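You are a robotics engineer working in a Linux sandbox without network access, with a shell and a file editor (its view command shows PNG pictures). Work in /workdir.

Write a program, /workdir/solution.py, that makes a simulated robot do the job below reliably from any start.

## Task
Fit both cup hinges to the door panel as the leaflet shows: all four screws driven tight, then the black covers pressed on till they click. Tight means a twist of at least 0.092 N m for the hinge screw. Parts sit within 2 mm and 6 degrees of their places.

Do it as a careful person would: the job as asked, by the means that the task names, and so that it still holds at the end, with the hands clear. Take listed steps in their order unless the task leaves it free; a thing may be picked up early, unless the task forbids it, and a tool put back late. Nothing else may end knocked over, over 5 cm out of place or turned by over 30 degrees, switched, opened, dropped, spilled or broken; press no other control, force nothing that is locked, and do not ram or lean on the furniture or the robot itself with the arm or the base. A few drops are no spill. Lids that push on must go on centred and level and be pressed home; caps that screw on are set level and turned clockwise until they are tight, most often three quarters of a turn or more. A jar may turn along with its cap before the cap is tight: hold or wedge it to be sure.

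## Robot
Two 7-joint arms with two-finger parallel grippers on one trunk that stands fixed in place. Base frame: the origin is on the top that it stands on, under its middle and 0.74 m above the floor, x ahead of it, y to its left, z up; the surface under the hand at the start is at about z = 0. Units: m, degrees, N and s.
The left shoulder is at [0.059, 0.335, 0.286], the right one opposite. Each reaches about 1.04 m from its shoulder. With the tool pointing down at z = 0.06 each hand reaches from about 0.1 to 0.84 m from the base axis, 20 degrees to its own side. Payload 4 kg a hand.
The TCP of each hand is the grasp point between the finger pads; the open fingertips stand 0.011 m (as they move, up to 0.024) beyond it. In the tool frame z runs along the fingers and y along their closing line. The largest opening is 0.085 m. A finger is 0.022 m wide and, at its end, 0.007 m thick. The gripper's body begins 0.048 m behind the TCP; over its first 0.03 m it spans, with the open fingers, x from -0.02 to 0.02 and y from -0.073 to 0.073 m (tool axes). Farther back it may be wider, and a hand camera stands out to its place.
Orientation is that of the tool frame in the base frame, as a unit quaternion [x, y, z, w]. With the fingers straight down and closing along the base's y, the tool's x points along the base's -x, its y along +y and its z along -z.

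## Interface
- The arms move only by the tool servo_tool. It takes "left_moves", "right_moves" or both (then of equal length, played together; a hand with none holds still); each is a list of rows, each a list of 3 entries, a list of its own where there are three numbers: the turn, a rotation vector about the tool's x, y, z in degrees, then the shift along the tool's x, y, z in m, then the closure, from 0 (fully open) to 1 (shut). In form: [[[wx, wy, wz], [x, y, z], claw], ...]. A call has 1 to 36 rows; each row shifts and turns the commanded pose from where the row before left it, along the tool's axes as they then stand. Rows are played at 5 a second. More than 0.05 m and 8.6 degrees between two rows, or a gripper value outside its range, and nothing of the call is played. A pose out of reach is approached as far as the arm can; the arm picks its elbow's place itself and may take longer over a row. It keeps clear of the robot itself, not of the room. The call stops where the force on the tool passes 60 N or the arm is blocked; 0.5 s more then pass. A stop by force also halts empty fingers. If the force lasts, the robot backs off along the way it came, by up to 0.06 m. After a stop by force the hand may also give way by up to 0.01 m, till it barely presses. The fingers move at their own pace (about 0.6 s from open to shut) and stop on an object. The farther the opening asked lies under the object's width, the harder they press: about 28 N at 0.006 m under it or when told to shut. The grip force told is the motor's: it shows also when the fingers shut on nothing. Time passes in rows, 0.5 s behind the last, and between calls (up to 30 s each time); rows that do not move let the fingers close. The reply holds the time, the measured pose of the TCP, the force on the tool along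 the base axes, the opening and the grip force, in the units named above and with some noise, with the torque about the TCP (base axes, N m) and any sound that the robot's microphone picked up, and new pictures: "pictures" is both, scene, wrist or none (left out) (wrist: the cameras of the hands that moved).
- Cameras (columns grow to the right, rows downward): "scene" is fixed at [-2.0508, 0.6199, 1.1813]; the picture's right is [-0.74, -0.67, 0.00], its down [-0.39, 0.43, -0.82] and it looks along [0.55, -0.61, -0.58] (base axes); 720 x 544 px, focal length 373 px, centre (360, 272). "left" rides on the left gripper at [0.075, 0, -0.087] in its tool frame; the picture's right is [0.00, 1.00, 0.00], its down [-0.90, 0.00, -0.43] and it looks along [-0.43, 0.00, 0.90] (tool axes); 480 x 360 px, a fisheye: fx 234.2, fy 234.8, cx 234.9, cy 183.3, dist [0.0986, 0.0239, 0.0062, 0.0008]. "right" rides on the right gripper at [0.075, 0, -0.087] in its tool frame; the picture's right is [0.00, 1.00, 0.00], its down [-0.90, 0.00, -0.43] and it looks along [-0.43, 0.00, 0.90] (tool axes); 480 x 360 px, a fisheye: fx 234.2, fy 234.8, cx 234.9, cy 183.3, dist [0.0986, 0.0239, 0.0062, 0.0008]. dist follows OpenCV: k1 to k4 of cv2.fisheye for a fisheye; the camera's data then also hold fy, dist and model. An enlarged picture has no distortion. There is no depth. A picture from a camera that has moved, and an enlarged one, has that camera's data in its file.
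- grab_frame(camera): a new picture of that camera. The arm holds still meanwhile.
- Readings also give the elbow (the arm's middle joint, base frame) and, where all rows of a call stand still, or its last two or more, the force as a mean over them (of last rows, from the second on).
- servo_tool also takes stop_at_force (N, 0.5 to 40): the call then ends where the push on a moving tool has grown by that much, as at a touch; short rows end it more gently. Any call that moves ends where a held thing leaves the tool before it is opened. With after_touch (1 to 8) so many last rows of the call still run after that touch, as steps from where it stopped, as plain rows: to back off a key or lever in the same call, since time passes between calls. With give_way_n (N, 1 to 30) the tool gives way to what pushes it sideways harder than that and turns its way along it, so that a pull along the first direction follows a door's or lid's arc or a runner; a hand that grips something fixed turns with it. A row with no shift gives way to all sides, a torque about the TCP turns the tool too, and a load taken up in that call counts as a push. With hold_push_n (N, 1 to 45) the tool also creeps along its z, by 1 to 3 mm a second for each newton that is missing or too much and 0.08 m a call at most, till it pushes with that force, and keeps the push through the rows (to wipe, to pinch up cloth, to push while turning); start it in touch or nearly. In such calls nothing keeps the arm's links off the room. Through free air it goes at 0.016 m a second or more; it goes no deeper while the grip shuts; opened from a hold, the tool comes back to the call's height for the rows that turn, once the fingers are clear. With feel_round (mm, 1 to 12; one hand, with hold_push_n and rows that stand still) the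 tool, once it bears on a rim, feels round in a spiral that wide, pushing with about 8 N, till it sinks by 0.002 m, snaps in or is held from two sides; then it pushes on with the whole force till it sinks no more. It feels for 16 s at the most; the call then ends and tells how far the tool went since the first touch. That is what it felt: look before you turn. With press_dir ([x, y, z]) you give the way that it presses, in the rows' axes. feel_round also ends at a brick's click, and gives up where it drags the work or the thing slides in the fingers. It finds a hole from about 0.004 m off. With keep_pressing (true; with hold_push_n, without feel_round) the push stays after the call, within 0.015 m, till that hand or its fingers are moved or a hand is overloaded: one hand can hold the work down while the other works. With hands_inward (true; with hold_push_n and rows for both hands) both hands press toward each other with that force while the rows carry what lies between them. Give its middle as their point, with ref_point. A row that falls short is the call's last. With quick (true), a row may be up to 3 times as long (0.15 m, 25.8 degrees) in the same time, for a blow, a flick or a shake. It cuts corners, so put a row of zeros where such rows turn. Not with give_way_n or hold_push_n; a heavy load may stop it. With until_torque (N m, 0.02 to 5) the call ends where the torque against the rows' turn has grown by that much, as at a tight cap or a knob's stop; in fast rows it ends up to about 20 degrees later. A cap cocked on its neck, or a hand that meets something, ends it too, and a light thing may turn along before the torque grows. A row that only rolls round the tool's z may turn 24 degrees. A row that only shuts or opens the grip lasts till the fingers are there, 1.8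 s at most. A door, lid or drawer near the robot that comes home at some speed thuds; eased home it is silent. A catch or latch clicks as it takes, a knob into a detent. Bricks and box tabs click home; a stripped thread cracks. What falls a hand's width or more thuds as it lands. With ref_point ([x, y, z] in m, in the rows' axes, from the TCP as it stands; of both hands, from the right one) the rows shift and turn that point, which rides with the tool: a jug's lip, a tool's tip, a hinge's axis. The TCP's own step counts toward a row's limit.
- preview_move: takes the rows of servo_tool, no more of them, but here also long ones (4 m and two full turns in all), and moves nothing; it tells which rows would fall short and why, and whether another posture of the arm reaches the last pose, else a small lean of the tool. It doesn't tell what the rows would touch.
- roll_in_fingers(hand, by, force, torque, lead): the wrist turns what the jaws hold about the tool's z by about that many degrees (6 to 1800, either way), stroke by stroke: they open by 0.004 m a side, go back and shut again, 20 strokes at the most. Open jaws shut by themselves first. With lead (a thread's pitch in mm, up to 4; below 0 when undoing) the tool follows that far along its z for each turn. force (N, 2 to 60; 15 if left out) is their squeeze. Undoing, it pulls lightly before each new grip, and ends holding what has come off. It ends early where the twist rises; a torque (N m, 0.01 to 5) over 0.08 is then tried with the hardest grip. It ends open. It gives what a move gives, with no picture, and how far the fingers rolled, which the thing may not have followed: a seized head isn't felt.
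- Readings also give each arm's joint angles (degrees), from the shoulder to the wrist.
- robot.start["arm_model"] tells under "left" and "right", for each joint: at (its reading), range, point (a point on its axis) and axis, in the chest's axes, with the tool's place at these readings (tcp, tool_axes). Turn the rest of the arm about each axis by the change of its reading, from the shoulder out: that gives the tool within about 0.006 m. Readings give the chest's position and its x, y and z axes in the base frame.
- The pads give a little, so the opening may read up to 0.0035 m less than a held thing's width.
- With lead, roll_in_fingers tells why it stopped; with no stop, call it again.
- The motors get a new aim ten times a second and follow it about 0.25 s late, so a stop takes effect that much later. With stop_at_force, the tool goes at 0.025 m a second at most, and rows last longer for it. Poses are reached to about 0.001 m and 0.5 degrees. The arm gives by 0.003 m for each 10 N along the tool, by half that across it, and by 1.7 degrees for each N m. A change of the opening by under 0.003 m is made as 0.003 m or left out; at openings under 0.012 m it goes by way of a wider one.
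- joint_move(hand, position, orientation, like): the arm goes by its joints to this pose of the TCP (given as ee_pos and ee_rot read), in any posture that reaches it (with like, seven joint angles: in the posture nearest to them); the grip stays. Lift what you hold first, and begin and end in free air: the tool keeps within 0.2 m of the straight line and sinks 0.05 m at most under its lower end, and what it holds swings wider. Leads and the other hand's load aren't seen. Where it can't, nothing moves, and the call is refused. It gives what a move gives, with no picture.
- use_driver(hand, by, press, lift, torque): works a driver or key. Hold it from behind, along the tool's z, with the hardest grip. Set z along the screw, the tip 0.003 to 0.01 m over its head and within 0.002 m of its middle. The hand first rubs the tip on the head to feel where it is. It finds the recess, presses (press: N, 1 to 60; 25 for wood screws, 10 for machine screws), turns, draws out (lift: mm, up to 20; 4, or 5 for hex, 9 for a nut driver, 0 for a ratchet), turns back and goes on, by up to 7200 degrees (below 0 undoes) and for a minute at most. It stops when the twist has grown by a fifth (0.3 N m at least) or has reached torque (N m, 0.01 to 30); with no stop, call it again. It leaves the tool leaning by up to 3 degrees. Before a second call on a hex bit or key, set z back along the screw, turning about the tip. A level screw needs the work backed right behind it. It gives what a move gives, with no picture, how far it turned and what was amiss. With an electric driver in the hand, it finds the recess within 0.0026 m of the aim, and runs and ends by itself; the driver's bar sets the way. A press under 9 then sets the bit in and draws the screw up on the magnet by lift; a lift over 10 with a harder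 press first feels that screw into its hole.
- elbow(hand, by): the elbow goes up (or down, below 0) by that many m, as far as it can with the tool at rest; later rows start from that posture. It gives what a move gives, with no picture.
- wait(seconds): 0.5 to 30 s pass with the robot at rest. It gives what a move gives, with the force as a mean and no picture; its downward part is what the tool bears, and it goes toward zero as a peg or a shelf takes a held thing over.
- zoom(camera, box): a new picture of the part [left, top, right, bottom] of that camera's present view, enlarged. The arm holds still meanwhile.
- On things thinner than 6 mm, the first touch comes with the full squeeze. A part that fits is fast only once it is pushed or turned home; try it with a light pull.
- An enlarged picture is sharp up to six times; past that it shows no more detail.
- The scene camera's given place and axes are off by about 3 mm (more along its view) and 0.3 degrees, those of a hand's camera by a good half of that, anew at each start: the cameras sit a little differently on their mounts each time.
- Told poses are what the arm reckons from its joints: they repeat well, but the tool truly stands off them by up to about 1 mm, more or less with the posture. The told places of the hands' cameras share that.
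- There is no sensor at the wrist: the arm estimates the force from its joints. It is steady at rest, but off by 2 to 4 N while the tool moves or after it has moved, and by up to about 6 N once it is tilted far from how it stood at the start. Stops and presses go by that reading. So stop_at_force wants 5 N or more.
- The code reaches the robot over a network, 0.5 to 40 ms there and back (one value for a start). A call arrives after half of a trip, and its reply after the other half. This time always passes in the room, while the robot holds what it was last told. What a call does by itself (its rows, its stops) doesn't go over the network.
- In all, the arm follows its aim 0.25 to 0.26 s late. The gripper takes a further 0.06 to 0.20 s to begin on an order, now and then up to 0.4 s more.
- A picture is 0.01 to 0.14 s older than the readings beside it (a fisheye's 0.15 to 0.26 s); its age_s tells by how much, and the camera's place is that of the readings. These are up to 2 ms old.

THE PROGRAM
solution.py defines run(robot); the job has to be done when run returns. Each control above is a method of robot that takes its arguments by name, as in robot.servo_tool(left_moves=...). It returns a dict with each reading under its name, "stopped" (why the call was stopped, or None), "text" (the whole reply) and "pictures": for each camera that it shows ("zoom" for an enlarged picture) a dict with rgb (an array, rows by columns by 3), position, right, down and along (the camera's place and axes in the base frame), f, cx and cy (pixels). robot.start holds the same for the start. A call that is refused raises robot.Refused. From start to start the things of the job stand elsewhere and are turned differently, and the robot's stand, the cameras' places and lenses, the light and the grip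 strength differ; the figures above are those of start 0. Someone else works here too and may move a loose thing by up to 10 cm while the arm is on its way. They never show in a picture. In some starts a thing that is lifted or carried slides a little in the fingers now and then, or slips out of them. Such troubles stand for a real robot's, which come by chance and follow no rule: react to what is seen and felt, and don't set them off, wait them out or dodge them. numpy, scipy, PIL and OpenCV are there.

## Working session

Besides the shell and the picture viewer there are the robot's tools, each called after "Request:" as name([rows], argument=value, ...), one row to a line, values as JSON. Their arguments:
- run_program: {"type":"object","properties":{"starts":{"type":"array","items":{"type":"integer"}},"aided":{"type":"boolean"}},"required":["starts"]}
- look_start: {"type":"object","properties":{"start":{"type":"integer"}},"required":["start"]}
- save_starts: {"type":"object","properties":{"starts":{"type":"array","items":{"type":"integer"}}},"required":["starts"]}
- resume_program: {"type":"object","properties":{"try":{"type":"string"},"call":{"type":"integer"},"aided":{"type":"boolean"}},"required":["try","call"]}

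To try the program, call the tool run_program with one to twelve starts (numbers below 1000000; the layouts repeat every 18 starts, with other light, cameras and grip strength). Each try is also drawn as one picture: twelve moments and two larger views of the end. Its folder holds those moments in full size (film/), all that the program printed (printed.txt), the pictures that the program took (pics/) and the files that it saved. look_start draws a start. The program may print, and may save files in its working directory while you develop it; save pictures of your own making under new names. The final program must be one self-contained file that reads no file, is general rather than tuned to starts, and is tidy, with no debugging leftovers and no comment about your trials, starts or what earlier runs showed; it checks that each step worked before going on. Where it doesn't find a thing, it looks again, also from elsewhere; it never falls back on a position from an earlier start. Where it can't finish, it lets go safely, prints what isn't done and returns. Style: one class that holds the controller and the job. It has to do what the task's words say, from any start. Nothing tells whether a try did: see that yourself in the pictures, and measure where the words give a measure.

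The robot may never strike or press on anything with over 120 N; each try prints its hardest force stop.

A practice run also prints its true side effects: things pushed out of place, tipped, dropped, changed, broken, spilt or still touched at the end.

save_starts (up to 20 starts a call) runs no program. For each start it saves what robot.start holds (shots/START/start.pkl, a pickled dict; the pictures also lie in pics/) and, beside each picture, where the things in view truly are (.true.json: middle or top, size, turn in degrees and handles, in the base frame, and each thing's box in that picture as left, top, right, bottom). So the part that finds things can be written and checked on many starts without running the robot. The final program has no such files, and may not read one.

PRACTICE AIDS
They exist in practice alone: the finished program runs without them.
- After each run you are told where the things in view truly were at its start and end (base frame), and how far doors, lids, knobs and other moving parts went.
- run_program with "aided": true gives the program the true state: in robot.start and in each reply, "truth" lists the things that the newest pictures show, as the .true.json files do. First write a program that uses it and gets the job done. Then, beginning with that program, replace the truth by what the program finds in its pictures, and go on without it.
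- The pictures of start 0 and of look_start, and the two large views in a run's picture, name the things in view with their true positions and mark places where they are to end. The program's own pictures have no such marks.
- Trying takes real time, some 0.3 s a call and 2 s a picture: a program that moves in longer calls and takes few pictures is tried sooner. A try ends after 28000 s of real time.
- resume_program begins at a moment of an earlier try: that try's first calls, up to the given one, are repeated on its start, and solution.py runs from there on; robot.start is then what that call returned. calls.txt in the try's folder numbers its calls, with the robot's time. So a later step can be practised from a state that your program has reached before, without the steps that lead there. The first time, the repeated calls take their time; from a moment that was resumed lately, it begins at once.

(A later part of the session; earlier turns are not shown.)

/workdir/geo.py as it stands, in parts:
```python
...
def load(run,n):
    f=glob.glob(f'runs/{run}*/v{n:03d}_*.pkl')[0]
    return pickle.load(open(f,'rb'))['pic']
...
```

```bash
cd /workdir && ls && cat dev/base.py && ls runs shots dev
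```

```text
dev
dump.py
geo.py
kin.py
kin_data.pkl
mont.py
pics
runs
shots
show.py
solution.py
start0
import numpy as np, cv2, pickle
from scipy.spatial.transform import Rotation as Rot

DOWN = np.array([[-1.0, 0, 0], [0, 1.0, 0], [0, 0, -1.0]])
def rz(deg): return Rot.from_euler('z', deg, degrees=True).as_matrix()
def ry(deg): return Rot.from_euler('y', deg, degrees=True).as_matrix()
def rx(deg): return Rot.from_euler('x', deg, degrees=True).as_matrix()
def down(yaw=0.0, pitch=0.0): return rz(yaw) @ ry(pitch) @ DOWN

class Base:
    def __init__(self, robot):
        self.robot = robot
        self.last = robot.start if 'left_ee_pos' in robot.start else robot.wait(seconds=0.5)
        self.claw = {h: 1.0 if self.last[h + '_finger_force'] > 5 else float(np.clip(1 - self.last[h + '_opening'] / 0.085, 0, 1)) for h in ('left', 'right')}
        self.n = 0
        self.log = [('start', {}, {k: v for k, v in self.last.items() if k not in ('pictures', 'text')})]
    def call(self, name, **kw):
        r = getattr(self.robot, name)(**kw)
        if 'left_ee_pos' in r: self.last = r
        self.reply = r
        self.log.append((name, kw, {k: v for k, v in r.items() if k not in ('pictures', 'text')}))
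        pickle.dump(self.log, open('log.pkl', 'wb'))
        return r
    def pos(self, h): return np.array(self.last[h + '_ee_pos'], float)
    def rot(self, h): return Rot.from_quat(self.last[h + '_ee_rot']).as_matrix()
    def rows(self, h, p, R, step=0.045, turn=8.0, claw=None):
        p0, R0 = self.pos(h), self.rot(h)
        w = Rot.from_matrix(R0.T @ R).as_rotvec()
        n = max(1, int(np.ceil(max(np.linalg.norm(p - p0) / step, np.degrees(np.linalg.norm(w)) / turn))))
        out = []
        c = self.claw[h] if claw is None else claw
        for i in range(n):
            Ri = R0 @ Rot.from_rotvec(w * i / n).as_matrix()
            out.append([np.degrees(w / n).tolist(), (Ri.T @ (p - p0) / n).tolist(), c])
        return out
    def move(self, h, p, R=None, step=0.045, claw=None, **kw):
        R = self.rot(h) if R is None else R
        p = np.array(p, float)
        rows = self.rows(h, p, R, step, claw=claw)
        if claw is not None: self.claw[h] = claw
        for i in range(0, len(rows), 36):
            r = self.call('servo_tool', **{h + '_moves': rows[i:i + 36]}, **kw)
            if r['stopped']: break
        e = self.pos(h) - p
        ea = np.degrees(Rot.from_matrix(self.rot(h) @ R.T).as_rotvec())
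        if r['stopped'] or np.linalg.norm(e) > 0.003 or np.linalg.norm(ea) > 1.5:
            print('move', h, p.round(4), 'err', (e * 1000).round(1), ea.round(2), 'F', r[h + '_force'], 'stop', (r['stopped'] or '')[:80], 't', r['time'], 'J', r[h + '_joint angles'])
        return r
    def grab(self, cam, tag=''):
        r = self.call('grab_frame', camera=cam)
        self.save(r, r['pictures'][cam], tag or cam)
        return r['pictures'][cam]
    def zoom(self, cam, box, tag=''):
        r = self.call('zoom', camera=cam, box=[int(b) for b in box])
        self.save(r, r['pictures']['zoom'], tag or 'zoom')
        return r['pictures']['zoom']
    def save(self, r, pic, tag):
        self.n += 1
        name = f'v{self.n:03d}_{tag}'
        cv2.imwrite(name + '.png', np.asarray(pic['rgb'])[..., ::-1])
        pickle.dump({'pic': pic, 'r': {k: v for k, v in r.items() if k != 'pictures'}}, open(name + '.pkl', 'wb'))

    def campose(self, h):
        R, p = self.rot(h), self.pos(h)
        return p + R @ self.cam_p[h], R @ self.cam_R[h]
    def init_cams(self):
        self.cam_p, self.cam_R, self.lens = {}, {}, {}
        for h in ('left', 'right'):
            c = self.robot.start['pictures'].get(h) or self.robot.grab_frame(camera=h)['pictures'][h]
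            self.lens[h] = c
            R, p = self.rot(h), self.pos(h)
            self.cam_p[h] = R.T @ (np.array(c['position']) - p)
            self.cam_R[h] = R.T @ np.array([c['right'], c['down'], c['along']]).T
    def fish(self, h, xy):
        c = self.lens[h]
        r = np.hypot(*xy); t = np.arctan(r); k = c['dist']
        td = t * (1 + k[0] * t**2 + k[1] * t**4 + k[2] * t**6 + k[3] * t**8)
        s = td / max(r, 1e-9)
        return np.array([c['cx'] + c['f'] * xy[0] * s, c['cy'] + c['fy'] * xy[1] * s])
    def look(self, h, point, half, tag=''):
        p, R = self.campose(h)
        q = R.T @ (np.array(point) - p)
        c = q[:2] / q[2]; a = half / q[2]
        pts = np.array([self.fish(h, c + a * np.array(d)) for d in ((1, 0), (-1, 0), (0, 1), (0, -1))])
        lo, hi = pts.min(0), pts.max(0)
        box = [max(0, lo[0]), max(0, lo[1]), min(480, hi[0]), min(360, hi[1])]
        return self.zoom(h, box, tag)
    def view_from(self, h, point, dist, R, off=-10):
        """puts the camera so that the point lies off degrees from its axis"""
        Rc = R @ self.cam_R[h]
        d = Rc @ np.array([0, np.sin(np.radians(off)), np.cos(np.radians(off))])
        return self.move(h, np.array(point) - dist * d - R @ self.cam_p[h], R)

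    def settle(self, h, p, R, point=(0, 0, 0), tol=0.0003):
        """brings the tool's point to p"""
        p, point = np.array(p, float), np.array(point, float)
        self.move(h, p - R @ point, R, step=0.02)
        for i in range(10):
            Rn = self.rot(h)
            e = p - self.pos(h) - Rn @ point
            if np.linalg.norm(e[:2]) < tol and abs(e[2]) < 0.0005: break
            self.nudge(h, 0.6 * e)
        print('settle', i, (e * 1000).round(2), 'J', self.last[h + '_joint angles'])
    def nudge(self, h, d, step=0.02, **kw):
        d = np.array(d, float)
        n = max(1, int(np.ceil(np.linalg.norm(d) / step)))
        return self.call('servo_tool', **{h + '_moves': [[[0, 0, 0], (self.rot(h).T @ d / n).tolist(), self.claw[h]]] * n}, **kw)
    def grip(self, h, width):
        self.claw[h] = float(np.clip(1 - width / 0.085, 0, 1))
        self.call('servo_tool', **{h + '_moves': [[[0, 0, 0], [0, 0, 0], self.claw[h]]] * 2})
        print('grip', width, self.last[h + '_opening'], self.last[h + '_finger_force'])
    def truth(self, name):
        r = self.call('grab_frame', camera='scene')
        print([(t['centre'], t.get('yaw'), t.get('tilt')) for t in r.get('truth', []) if name in t['name']])
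    def say(self, h, tag):
        r = self.last
        print(tag, self.pos(h), 'F', r[h + '_force'], 'T', r[h + '_wrist_torque'], 'open', r[h + '_opening'], 'stop', (r['stopped'] or '')[:70], {k: v for k, v in r.items() if 'sound' in k or 'hear' in k})
dev:
base.py
e1.py
e10.py
e2.py
e3.py
e4.py
e5.py
e6.py
e7.py
e8.py
e9.py

runs:
002_start0
003_start0
004_start0
005_start0
006_start0
007_start0
008_start0
009_start0
010_start0
011_start0
012_start0
013_start0
014_start0

shots:
0
1
10
11
12
13
14
15
16
17
2
3
4
5
6
7
8
9
```

```bash
cd /workdir && cat kin.py geo.py dump.py show.py mont.py && python dump.py 0 | head -60
```

```text
import numpy as np, pickle
from scipy.spatial.transform import Rotation as Rot
def rotm(a,t):
    K=np.array([[0,-a[2],a[1]],[a[2],0,-a[0]],[-a[1],a[0],0]]); return np.eye(3)+np.sin(t)*K+(1-np.cos(t))*K@K
class Arm:
    def __init__(s,m,chest):
        s.q0=np.radians(m['at']); s.P=np.array(m['point'])+chest; s.A=np.array(m['axis']); s.A/=np.linalg.norm(s.A,axis=1)[:,None]
        s.tcp=np.array(m['tcp'])+chest; s.R=np.array(m['tool_axes']).T; s.lim=np.radians(m['range'])
    def fk(s,q):
        R=np.eye(3);t=np.zeros(3);P=[];A=[]
        for i in range(7):
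            P.append(R@s.P[i]+t);A.append(R@s.A[i])
            Ri=rotm(s.A[i],q[i]-s.q0[i]); t=t+R@(s.P[i]-Ri@s.P[i]); R=R@Ri
        p=R@s.tcp+t;P=np.array(P);A=np.array(A)
        return p,R@s.R,np.vstack([np.cross(A,p-P).T,A.T]),P
import pickle,glob,numpy as np,cv2
np.set_printoptions(precision=4,suppress=True,linewidth=160)
def load(run,n):
    f=glob.glob(f'runs/{run}*/v{n:03d}_*.pkl')[0]
    return pickle.load(open(f,'rb'))['pic']
def ray(p,u,v):
    x=(u-p['cx'])/p['f']; y=(v-p['cy'])/p.get('fy',p['f'])
    if 'dist' in p:
        td=np.hypot(x,y); t=td; k=p['dist']
        for _ in range(20): t=td/(1+k[0]*t**2+k[1]*t**4+k[2]*t**6+k[3]*t**8)
        s=np.tan(t)/td; x*=s;y*=s
    d=x*np.array(p['right'])+y*np.array(p['down'])+np.array(p['along'])
    return np.array(p['position']),d/np.linalg.norm(d)
def onz(p,u,v,z):
    o,d=ray(p,u,v); return o+d*(z-o[2])/d[2]
def tri(*obs):
    A=np.zeros((3,3));b=np.zeros(3);rs=[ray(*o) for o in obs]
    for o,d in rs:
        M=np.eye(3)-np.outer(d,d);A+=M;b+=M@o
    x=np.linalg.solve(A,b)
    return x,[round(1000*np.linalg.norm(np.cross(x-o,d)),2) for o,d in rs]
def proj(p,X):
    q=np.array([p['right'],p['down'],p['along']])@(np.array(X)-p['position'])
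    return np.array([p['cx']+p['f']*q[0]/q[2],p['cy']+p['f']*q[1]/q[2]])
import json,pickle,sys,numpy as np
for s in map(int,sys.argv[1:]):
    d=pickle.load(open(f'shots/{s}/start.pkl','rb'))
    print('== start',s,'L',d['left_ee_pos'],d['left_ee_rot'],'R',d['right_ee_pos'],d['right_ee_rot'],'chest',d['chest position'],'scene',d['pictures']['scene']['position'])
    seen=[]
    for c in ['scene','left','right']:
        for t in json.load(open(f'shots/{s}/pics/000_{c}.true.json'))['things']:
            k=(t['name'],tuple(t['centre']))
            if k in seen: continue
            seen.append(k)
            print('  ',t['name'][:32].ljust(32),t['centre'],t.get('size',''),t.get('yaw',''),t.get('tilt',''),t.get('axis',''),t.get('now',''))
import sys,glob,cv2,os
from mont import montage
runs=sorted(glob.glob('runs/*'),key=os.path.getmtime)
run=[r for r in runs if os.path.basename(r).startswith(sys.argv[1])][-1] if sys.argv[1]!='last' else sorted(runs)[-1]
f=sorted(glob.glob(run+'/v*.png'))
a=int(sys.argv[2]) if len(sys.argv)>2 else 0
b=int(sys.argv[3]) if len(sys.argv)>3 else 999
cols=int(sys.argv[4]) if len(sys.argv)>4 else 4
sc=float(sys.argv[5]) if len(sys.argv)>5 else 1
ims=[]
for x in f[a:b]:
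    i=cv2.imread(x); cv2.putText(i,os.path.basename(x)[:-4],(3,14),0,0.5,(0,255,255),1); ims.append(i)
montage(ims,'pics/m1.png',cols,sc); print(run,len(f))
import sys,cv2,numpy as np
def montage(files,out,cols=3,scale=1.0):
    ims=[cv2.imread(f) if isinstance(f,str) else f for f in files]
    h=max(i.shape[0] for i in ims); w=max(i.shape[1] for i in ims)
    rows=(len(ims)+cols-1)//cols
    M=np.zeros((rows*h,cols*w,3),np.uint8)
    for k,i in enumerate(ims):
        r,c=divmod(k,cols); M[r*h:r*h+i.shape[0],c*w:c*w+i.shape[1]]=i
    if scale!=1: M=cv2.resize(M,None,fx=scale,fy=scale,interpolation=cv2.INTER_AREA if scale<1 else cv2.INTER_CUBIC)
    cv2.imwrite(out,M)
if __name__=='__main__':
    montage(sys.argv[4:],sys.argv[1],int(sys.argv[2]),float(sys.argv[3]))
== start 0 L [0.5386, 0.2057, 0.2413] [-0.001, 1.0, 0.0, 0.001] R [0.4545, -0.2977, 0.3129] [0.0, 1.0, 0.0, 0.001] chest [0.0002, -0.0001, 0.2859] scene [-2.0508  0.6199  1.1813]
   laminated door panel             [0.305, 0.115, 0.009] [0.3, 0.2, 0.018] -90.0 0  
   cup hinge                        [0.303, -0.138, 0.038] [0.06, 0.035, 0.076] 154.0 0  
   cup hinge                        [0.408, -0.087, 0.038] [0.06, 0.035, 0.076] -86.0 0  
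   hinge screw                      [0.079, 0.067, 0.004] [0.009, 0.009, 0.017] -77.0 78  
   hinge screw                      [0.193, -0.195, 0.004] [0.009, 0.009, 0.017] 51.0 78  
   hinge screw                      [0.107, -0.022, 0.003] [0.009, 0.009, 0.017] 76.0 79  
   hinge screw                      [0.091, 0.038, 0.003] [0.009, 0.009, 0.017] 84.0 79  
   hinge cover                      [0.098, -0.13, 0.005] [0.066, 0.023, 0.01] 176.0 0  
   hinge cover                      [0.49, -0.203, 0.005] [0.066, 0.023, 0.01] 146.0 0  
   door hinges leaflet              [0.556, 0.133, 0.133] [0.42, 0.193, 0.265] -92.0 0  
   electric cross screwdriver       [0.38, 0.332, 0.159] [0.042, 0.042, 0.134] 0.0 0  
   plywood drawer bottom            [0.422, -0.32, 0.084] [0.193, 0.143, 0.005] -90.0 93  
   way bar (green end pushed in: it [0.38, 0.327, 0.108]    [0.0, -1.0, -0.01] 0.005
   electric cross screwdriver shaft [0.38, 0.333, 0.055]    [0.0, -0.01, 1.0] -0.0
   tool block                       [0.38, 0.333, 0.035] [0.105, 0.07, 0.07] 0.0 0  
   long divider                     [0.389, -0.32, 0.032] [0.188, 0.005, 0.04] -90.0 0  
```

```bash
cd /workdir && ls start0/pics shots/0 shots/0/pics runs/014_start0 runs/014_start0/pics | head -100; cat dev/e6.py | head -120
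```

```text
runs/014_start0:
calls.txt
film
film.png
log.pkl
pics
printed.txt
solution.py
v001_block.pkl
v001_block.png
v002_cover.pkl
v002_cover.png
v003_held.pkl
v003_held.png
v004_over.pkl
v004_over.png
v005_side.pkl
v005_side.png
v006_side.pkl
v006_side.png
v007_pressed.pkl
v007_pressed.png
v008_side.pkl
v008_side.png

runs/014_start0/pics:
210_left.json
210_left.png
211_right.json
211_right.png
226_zoom.json
226_zoom.png
237_zoom.json
237_zoom.png
248_zoom.json
248_zoom.png
261_zoom.json
261_zoom.png
263_zoom.json
263_zoom.png
265_zoom.json
265_zoom.png
274_zoom.json
274_zoom.png
275_zoom.json
275_zoom.png

shots/0:
pics
start.pkl

shots/0/pics:
000_left.json
000_left.png
000_left.true.json
000_right.json
000_right.png
000_right.true.json
000_scene.json
000_scene.png
000_scene.true.json

start0/pics:
000_left.json
000_left.png
000_right.json
000_right.png
000_scene.json
000_scene.png
def run(robot):
    b = Base(robot); b.init_cams()
    b.move('right', [0.4, -0.1, 0.25], down(0))
    b.move('right', [0.4, -0.3, 0.3], down(0))
    h = 'left'
    b.move(h, [0.3, 0.1, 0.25], down(0, 30))
    b.grab(h); b.look(h, [0, 0, 0.08], 0.12, 'mast')
    b.move(h, [0.3, 0.12, 0.25], down(0, 0))
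    b.move('right', [0.32, -0.1, 0.33], down(90, -50))
    b.look('right', [0.3, 0.12, 0.35], 0.16, 'hand')
    b.move(h, [0.3, 0.12, 0.25], down(90, 0))
    b.look('right', [0.3, 0.12, 0.35], 0.16, 'hand')
    b.grip(h, 0.02)
    b.look('right', [0.3, 0.12, 0.35], 0.16, 'hand')
    b.move('right', [0.45, -0.45, 0.35], down(0, 0))
    R = down(50)
    b.move(h, [0.25, -0.1, 0.2], R)
    b.move(h, [0.19, -0.2, 0.1], R)
    b.look(h, [0.19, -0.2, 0.004], 0.015, 'screw')
    b.settle(h, [0.1902, -0.1991, 0.0012], R, [0, 0, 0.0237])
    b.look(h, [0.19, -0.2, 0.004], 0.02, 'at')
    b.grip(h, 0)
    b.nudge(h, [0, 0, 0.04])
    b.look(h, b.pos(h) + [0, 0, -0.02], 0.02, 'held')
    R = down(90)
    b.move(h, [0.25, -0.1, 0.12], R)
    b.move(h, [0.28, 0.12, 0.07], R)
    b.settle(h, [0.28, 0.12, 0.0195], R, [0, 0, 0.024])
    b.grip(h, 0.02)
    b.nudge(h, [0, 0, 0.04])
    b.view_from(h, [0.28, 0.125, 0.022], 0.15, down(90, 12), off=-13)
    b.look(h, [0.28, 0.125, 0.022], 0.015, 'laid')
```

View /workdir/start0/pics/000_left.png

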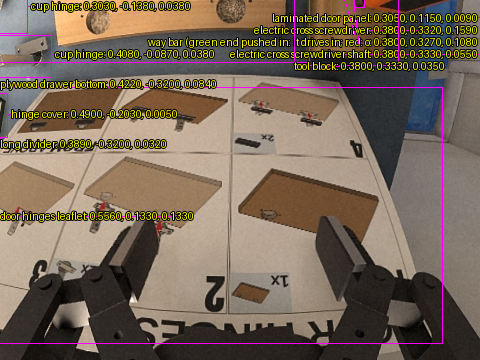

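View /workdir/start0/pics/000_scene.png

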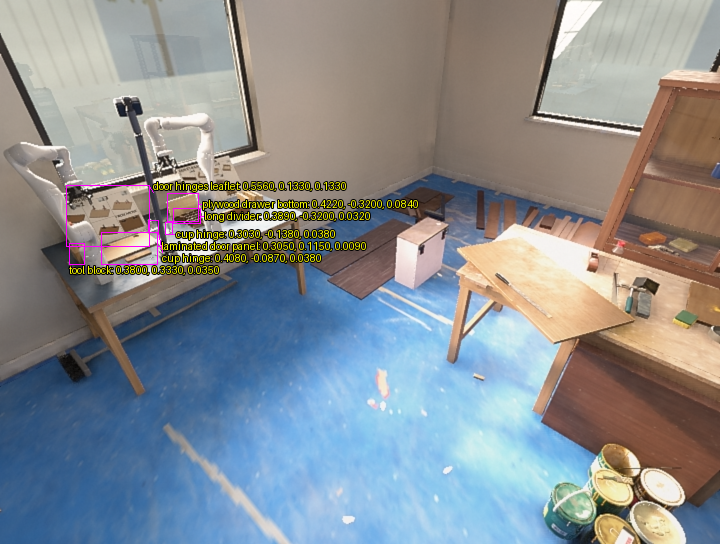

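```bash
cd /workdir && cat > lay.py <<'E'
import json,pickle,numpy as np
from scipy.spatial.transform import Rotation as Rot
def things(s):
    seen={}
    for c in ['scene','left','right']:
        for t in json.load(open(f'shots/{s}/pics/000_{c}.true.json'))['things']:
            seen[(t['name'],tuple(t['centre']))]=t
    return list(seen.values())
if __name__=='__main__':
  for s in range(18):
    d=pickle.load(open(f'shots/{s}/start.pkl','rb'))
    yl=lambda h:np.degrees(np.arctan2(*(-Rot.from_quat(d[h+'_ee_rot']).as_matrix()[[1,0],0])))
    print(s,'L',np.round(d['left_ee_pos'],2),round(yl('left')),np.round(d['left_joint angles']).astype(int),'R',np.round(d['right_ee_pos'],2),round(yl('right')),np.round(d['right_joint angles']).astype(int),'ch',np.round(d['chest position'],3))
    o=''
    for k,n in [('P','laminated'),('H','cup hinge'),('S','hinge screw'),('C','hinge cover'),('D','tool block'),('L','door hinges'),('W','plywood')]:
        o+=' '+k+':'+' '.join('(%d,%d,%d)'%(t['centre'][0]*1000,t['centre'][1]*1000,t.get('yaw',0)) for t in things(s) if t['name'].startswith(n))
    print('   ',o)
E
python lay.py; python -c "
import pickle
d=pickle.load(open('shots/0/start.pkl','rb'))
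print(d['arm_model']); print(d['text'][:1500]); print({k:v for k,v in d['pictures']['left'].items() if k!='rgb'})"
```

```text
0 L [0.54 0.21 0.24] 0 [-11  35 -44  80  24  74 146] R [ 0.45 -0.3   0.31] 0 [-45  36 -86  90  36  88 138] ch [ 0.    -0.     0.286]
     P:(305,115,-90) H:(303,-138,154) (408,-87,-86) S:(79,67,-77) (193,-195,51) (107,-22,76) (91,38,84) C:(98,-130,176) (490,-203,146) D:(380,333,0) L:(556,133,-92) W:(422,-320,-90)
1 L [0.46 0.03 0.24] 0 [ 27  30 -16  80   8  71 136] R [ 0.48 -0.43  0.32] 0 [  30   26   67   85  -24   85 -142] ch [-0.    -0.     0.286]
     P:(401,49,-91) H:(108,19,-170) (194,-110,-120) S:(171,201,-62) (289,-130,123) (268,178,-166) (248,-134,-145) C:(375,-200,109) (425,-199,88) D: L:(616,47,-90) W:(472,-370,-90)
2 L [0.42 0.19 0.34] 0 [-25  21 -66  88  19  84 138] R [ 0.5  -0.21  0.27] 0 [-19  32 -56  84  26  78 142] ch [ 0.    -0.     0.286]
     P:(349,68,-89) H:(419,-210,-72) (490,-57,-88) S:(122,-51,157) (100,-17,-173) (143,-182,-69) (168,-76,155) C:(273,-167,10) (124,87,-120) D:(430,283,0) L: W:(472,-370,-90)
3 L [0.42 0.18 0.34] 0 [ -2  13 -30  88   7  81 151] R [ 0.43 -0.17  0.33] 0 [-10  18 -46  87  13  81 143] ch [-0.     0.     0.286]
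     P:(391,69,-99) H:(209,-101,69) (531,-186,-11) S:(253,-166,67) (140,162,138) (131,45,-82) (295,269,50) C:(82,77,-77) (201,-223,-124) D:(430,283,0) L:(629,65,-90) W:(472,-370,-90)
4 L [0.43 0.16 0.32] 0 [  3  16 -28  87   8  79 148] R [ 0.49 -0.24  0.29] 0 [-29  34 -69  85  32  83 139] ch [0.    0.    0.286]
     P:(341,177,-88) H:(85,-130,-148) (203,-132,159) S:(445,-11,73) (168,36,176) (116,84,-178) (209,-82,-155) C:(302,-64,174) (342,-128,19) D: L:(581,108,-88) W:(472,-270,-90)
5 L [0.41 0.47 0.27] 0 [  13   14   44  101  -11   69 -146] R [0.38 0.02 0.26] 0 [ 47  24   0  84   0  72 132] ch [-0.     0.     0.286]
     P:(359,565,-90) H:(357,361,47) (468,302,-101) S:(145,502,146) (294,363,149) (482,426,105) (159,461,79) C:(253,287,-95) (228,362,0) D: L: W:(472,130,-90)
6 L [0.44 0.14 0.32] 0 [  4  18 -31  85  10  80 144] R [ 0.45 -0.3   0.26] 0 [-46  42 -88  97  42  84 132] ch [-0.     0.     0.286]
     P:(355,65,-86) H:(530,-207,61) (427,-214,-16) S:(121,-12,-81) (110,125,150) (257,-143,-20) (371,-123,90) C:(131,-156,28) (340,-204,50) D: L: W:(472,-370,-90)
7 L [0.38 0.01 0.26] 0 [ 40  22  -8  88   3  71 132] R [ 0.41 -0.36  0.28] 0 [-129  -43  -76  102  -41   91 -123] ch [0.    0.    0.286]
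     P:(240,76,-89) H:(156,-174,-87) (309,-145,-133) S:(233,-106,-91) (112,-263,-157) (228,-241,-22) C:(29,-98,32) (378,-167,77) D: L:(529,65,-90) W:(372,-370,-90)
8 L [0.46 0.29 0.27] 0 [134 -50  81  97  49  92 124] R [ 0.44 -0.12  0.31] 0 [  4  22 -36  83  13  80 140] ch [-0.    -0.     0.286]
     P:(297,123,-91) H:(199,-105,-174) (120,-127,-3) S:(279,-91,-80) (93,104,-114) (182,-169,145) (448,-42,23) C:(99,-64,-17) (337,-91,99) D:(380,333,0) L:(579,115,-90) W:(422,-320,-90)
9 L [0.54 0.09 0.27] 0 [ 10  36 -31  68  18  80 140] R [ 0.43 -0.33  0.31] 0 [121 -41  79  98  40  91 135] ch [-0.    -0.     0.286]
     P:(331,83,-90) H:(272,-194,-8) (471,-146,69) S:(178,-122,104) (301,-110,122) (137,2,-150) (205,-209,106) C:(386,-169,3) (118,-60,8) D: L:(625,103,-89) W:(472,-370,-90)
10 L [0.42 0.18 0.34] 0 [ -5  15 -37  86   9  82 148] R [ 0.51 -0.29  0.25] 0 [-30  34 -58  89  29  74 148] ch [ 0.    -0.     0.286]
     P:(386,63,-84) H:(400,-195,-17) (556,-211,119) S:(293,-193,-23) (129,133,-103) (203,-168,28) (150,-45,135) C:(218,-55,-157) (278,-180,-113) D: L: W:(472,-370,-90)
11 L [0.54 0.05 0.32] 0 [ 20  37 -21  54  12  91 142] R [ 0.5  -0.3   0.27] 0 [-34  32 -61  86  28  78 151] ch [ 0.    -0.     0.286]
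     P:(348,57,-83) H:(287,-185,-146) (467,-230,-9) S:(181,-206,165) (167,-94,110) (395,-145,-161) C:(200,-79,-92) (119,-74,-23) D: L:(607,153,-88) W:(472,-370,-90)
12 L [0.44 0.13 0.28] 0 [  4  22 -34  88  13  74 140] R [ 0.49 -0.24  0.31] 0 [-28  31 -66  82  28  85 142] ch [ 0.    -0.     0.286]
     P:(344,69,-91) H:(478,-229,0) (316,-223,77) S:(282,-132,156) (96,116,41) (232,-233,47) (162,-123,-87) C:(213,-162,88) (409,-159,148) D:(430,283,0) L:(613,68,-86) W:(472,-370,-90)
13 L [0.4  0.23 0.34] 0 [-41  32 -94  92  32  91 126] R [ 0.44 -0.14  0.26] 0 [  0  23 -38  92  15  70 139] ch [ 0.    -0.     0.286]
     P:(371,142,-94) H:(189,39,120) (570,-125,-34) S:(196,-30,111) (124,57,-91) (216,-92,155) (139,177,175) C:(121,40,-109) (241,-167,19) D: L: W:(472,-270,-90)
14 L [0.49 0.23 0.31] 0 [-28  34 -70  82  32  86 138] R [ 0.49 -0.23  0.26] 0 [-26  34 -64  88  30  77 139] ch [-0.     0.     0.286]
     P:(359,72,-87) H:(242,-222,-76) (565,-221,-43) S:(128,-64,142) (138,50,154) (182,-51,-169) (216,146,-12) C:(255,-115,5) (386,-171,-175) D: L:(600,122,-89) W:(472,-370,-90)
15 L [0.45 0.09 0.24] 0 [ 12  26 -30  88  14  69 137] R [ 0.47 -0.27  0.27] 0 [-38  40 -82  92  40  83 133] ch [-0.    -0.     0.286]
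     P:(335,107,-86) H:(505,-150,161) (240,-99,1) S:(190,337,-23) (187,-116,95) (115,-79,162) (113,-112,68) C:(73,68,-107) (141,-18,-1) D: L:(576,110,-89) W:(422,-320,-90)
16 L [0.43 0.15 0.35] 0 [ -3  18 -40  82  11  84 144] R [ 0.48 -0.25  0.31] 0 [-28  29 -63  84  26  83 145] ch [-0.    -0.     0.286]
     P:(363,71,-88) H:(166,-131,-156) (445,-140,-95) S:(143,235,94) (138,133,68) (293,-133,47) (323,-244,-87) C:(354,-174,-88) (70,100,-93) D: L: W:(472,-370,-90)
17 L [0.45 0.11 0.31] 0 [  8  23 -33  82  12  79 139] R [ 0.52 -0.34  0.24] 0 [-39  42 -70  87  39  79 147] ch [0.    0.    0.286]
     P:(355,65,-90) H:(344,-209,-94) (409,-146,61) S:(142,149,-104) (218,-85,-170) (232,191,-26) (171,-96,145) C:(289,-150,-1) (96,-109,-109) D: L: W:(472,-370,-90)
{'left': {'at': [-10.82, 34.86, -43.78, 80.51, 24.28, 74.17, 145.53], 'range': [[-175.0, 175.0], [-126.0, 126.0], [-175.0, 175.0], [2.0, 145.0], [-175.0, 175.0], [-117.0, 117.0], [-175.0, 175.0]], 'point': [[0.06, 0.33, -0.1283], [0.059, 0.3353, 0.0], [0.1759, 0.3641, 0.1727], [0.2913, 0.3815, 0.3478], [0.4543, 0.2632, 0.2937], [0.5384, 0.2055, 0.2649], [0.5384, 0.2053, 0.0974]], 'axis': [[0.0, 0.0, -1.0], [-0.1878, 0.9822, 0.0], [0.5615, 0.1073, 0.8205], [0.422, 0.8158, -0.3955], [0.7947, -0.5428, -0.2717], [0.5641, 0.8257, 0.0003], [0.0011, -0.0003, -1.0]], 'slides': [False, False, False, False, False, False, False], 'tcp': [0.5386, 0.2053, -0.0446], 'tool_axes': [[-1.0, -0.0021, -0.0011], [-0.0021, 1.0, -0.0003], [0.0011, -0.0003, -1.0]]}, 'right': {'at': [-45.32, 36.07, -86.27, 89.72, 36.04, 87.97, 138.49], 'range': [[-175.0, 175.0], [-126.0, 126.0], [-175.0, 175.0], [2.0, 145.0], [-175.0, 175.0], [-117.0, 117.0], [-175.0, 175.0]], 'point': [[0.06, -0.33, -0.1283], [0.0562, -0.3338, 0.0], [0.1387, -0.4263, 0.1701], [0.2225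, -0.5105, 0.3439], [0.3752, -0.3685, 0.3405], [0.4544, -0.2982, 0.3368], [0.4545, -0.298, 0.1694]], 'axis': [[0.0, 0.0, 1.0], [0.7111, 0.7031, 0.0], [-0.414, 0.4186, -0.8083], [-0.5209, 0.6193, 0.5875], [-0.7485, -0.6622, 0.0344], [-0.6626, 0.7489, -0.0007], [-0.0012, -0.0002, 1.0]], 'slides': [False, False, False, False, False, False, False], 'tcp': [0.4546, -0.298, 0.0273], 'tool_axes': [[-1.0, 0.0002, -0.0012], [0.0002, 1.0, 0.0002], [0.0012, 0.0002, -1.0]]}}
time: 0.0
left_ee_pos: [0.5386, 0.2057, 0.2413]
left_ee_rot: [-0.001, 1.0, 0.0, 0.001]
left_force: [0.0, 0.0, 0.0]
left_wrist_torque: [0.0, 0.0, 0.0]
left_opening: 0.0851
left_finger_force: 0.1
left_joint angles: [-10.8, 34.9, -43.8, 80.5, 24.3, 74.2, 145.5]
left_elbow: [0.2909, 0.3818, 0.6341]
right_ee_pos: [0.4545, -0.2977, 0.3129]
right_ee_rot: [0.0, 1.0, 0.0, 0.001]
right_force: [0.0, 0.0, 0.0]
right_wrist_torque: [0.0, 0.0, 0.0]
right_opening: 0.0851
right_finger_force: 0.0
right_joint angles: [-45.3, 36.1, -86.3, 89.7, 36.0, 88.0, 138.5]
right_elbow: [0.2227, -0.5101, 0.63]
chest position: [0.0002, -0.0001, 0.2859]
chest axes: [[1.0, 0.0004, 0.0], [-0.0004, 1.0, 0.0], [0.0, 0.0, 1.0]]
{'position': array([0.464 , 0.2052, 0.3281]), 'right': array([-2.3e-03,  1.0e+00,  2.0e-04]), 'down': array([0.902 , 0.002 , 0.4317]), 'along': array([ 0.4317,  0.0011, -0.902 ]), 'f': 234.2, 'cx': 234.9, 'cy': 183.3, 'fy': 234.8, 'dist': array([0.0986, 0.0239, 0.0062, 0.0008]), 'model': 'fisheye', 'age_s': 0.238}
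```

```bash
cd /workdir && ls runs/*/v*hand*.png runs/*/v*mast*.png; python - <<'E'
import pickle
L=pickle.load(open('runs/011_start0/log.pkl','rb'))
for n,kw,r in L:
    if n=='use_driver': print(kw,{k:v for k,v in r.items() if 'joint' not in k and 'truth' not in k})
E
grep -n use_driver -A1 runs/011_start0/calls.txt | cut -c1-600; tail -30 runs/014_start0/printed.txt | cut -c1-300
```

```text
runs/008_start0/v002_mast.png
runs/008_start0/v003_hand.png
runs/008_start0/v004_hand.png
runs/008_start0/v005_hand.png
{'hand': 'left', 'by': 7200, 'press': 12, 'lift': 5, 'torque': 0.13} {'stopped': 'the twist has grown', 'time': 184.1, 'left_ee_pos': [0.3726, 0.054, 0.2203], 'left_ee_rot': [-0.012, 1.0, -0.007, 0.002], 'left_force': [-0.6, -0.7, -5.3], 'left_wrist_torque': [-0.09, -0.06, 0.1], 'left_opening': 0.0421, 'left_finger_force': 27.9, 'left_elbow': [0.279, 0.3352, 0.645], 'right_ee_pos': [0.345, -0.025, 0.1619], 'right_ee_rot': [-0.53, 0.757, 0.22, 0.312], 'right_force': [-1.9, 0.6, -1.1], 'right_wrist_torque': [-0.03, -0.15, -0.31], 'right_opening': 0.0147, 'right_finger_force': 0.1, 'right_elbow': [0.219, -0.3301, 0.675], 'chest position': [0.0002, -0.0001, 0.2859], 'chest axes': [[1.0, 0.0, -0.0001], [0.0, 1.0, 0.0], [0.0001, 0.0, 1.0]], 'heard': 'click', 'turned': 0.0}
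148:148 184.1 s use_driver
149-149 184.1 s zoom
up [0.3725 0.054  0.3033] F [0.4, -0.5, -2.6] T [-0.14, 0.19, -0.24] open 0.0421 stop  {}
settle 9 [-0.2  0.6 -0.1] J [-64.0, 17.7, -79.1, 107.3, 18.6, 70.0, 158.9]
back [0.3799 0.3318 0.2056] F [0.6, -0.6, -2.1] T [-0.19, 0.19, 0.08] open 0.0421 stop stopped in row 15 (left hand): the force on the tool changed by as muc {}
grip 0.07 0.0704 0.2
grip 0.085 0.0849 0.1
settle 7 [-0.2 -0.1  0.1] J [5.2, 43.9, -16.6, 105.4, 20.5, 33.7, 21.7]
grip 0 0.066 27.4
cover [ 0.4903 -0.2029  0.0203] F [-1.3, 0.7, -0.4] T [-0.18, 0.0, 0.08] open 0.066 stop  {}
settle 6 [0.1 0.2 0.2] J [22.9, 50.4, -43.1, 98.0, 43.4, 50.0, 95.7]
touch [0.3743 0.0299 0.0396] F [0.7, -1.9, 1.1] T [0.0, -0.04, 0.05] open 0.066 stop stopped in row 13 (right hand): the force on the tool changed by as mu {}
press [0.3742 0.03   0.0396] F [2.3, -1.9, 2.4] T [-0.01, 0.13, 0.08] open 0.066 stop  {}
press [0.3742 0.0301 0.0395] F [1.6, -2.9, 6.6] T [-0.04, 0.14, 0.06] open 0.066 stop  {}
press [0.3743 0.0302 0.0394] F [1.4, -3.3, 8.7] T [-0.02, 0.17, 0.07] open 0.066 stop  {}
press [0.3744 0.0303 0.0393] F [0.5, -4.7, 12.8] T [-0.04, 0.17, 0.07] open 0.066 stop  {}
press [0.3744 0.0303 0.0393] F [0.2, -5.2, 14.9] T [-0.04, 0.2, 0.07] open 0.066 stop  {}
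press [0.3745 0.0303 0.0392] F [-0.6, -6.4, 19.0] T [-0.05, 0.2, 0.06] open 0.066 stop  {}
press [0.3746 0.0302 0.0382] F [-1.0, -6.5, 19.2] T [-0.15, 0.11, 0.01] open 0.066 stop  {'heard': 'snap'}
```

```bash
cd /workdir && python show.py 008 0 8 4 0.8
```

```text
runs/008_start0 9
```

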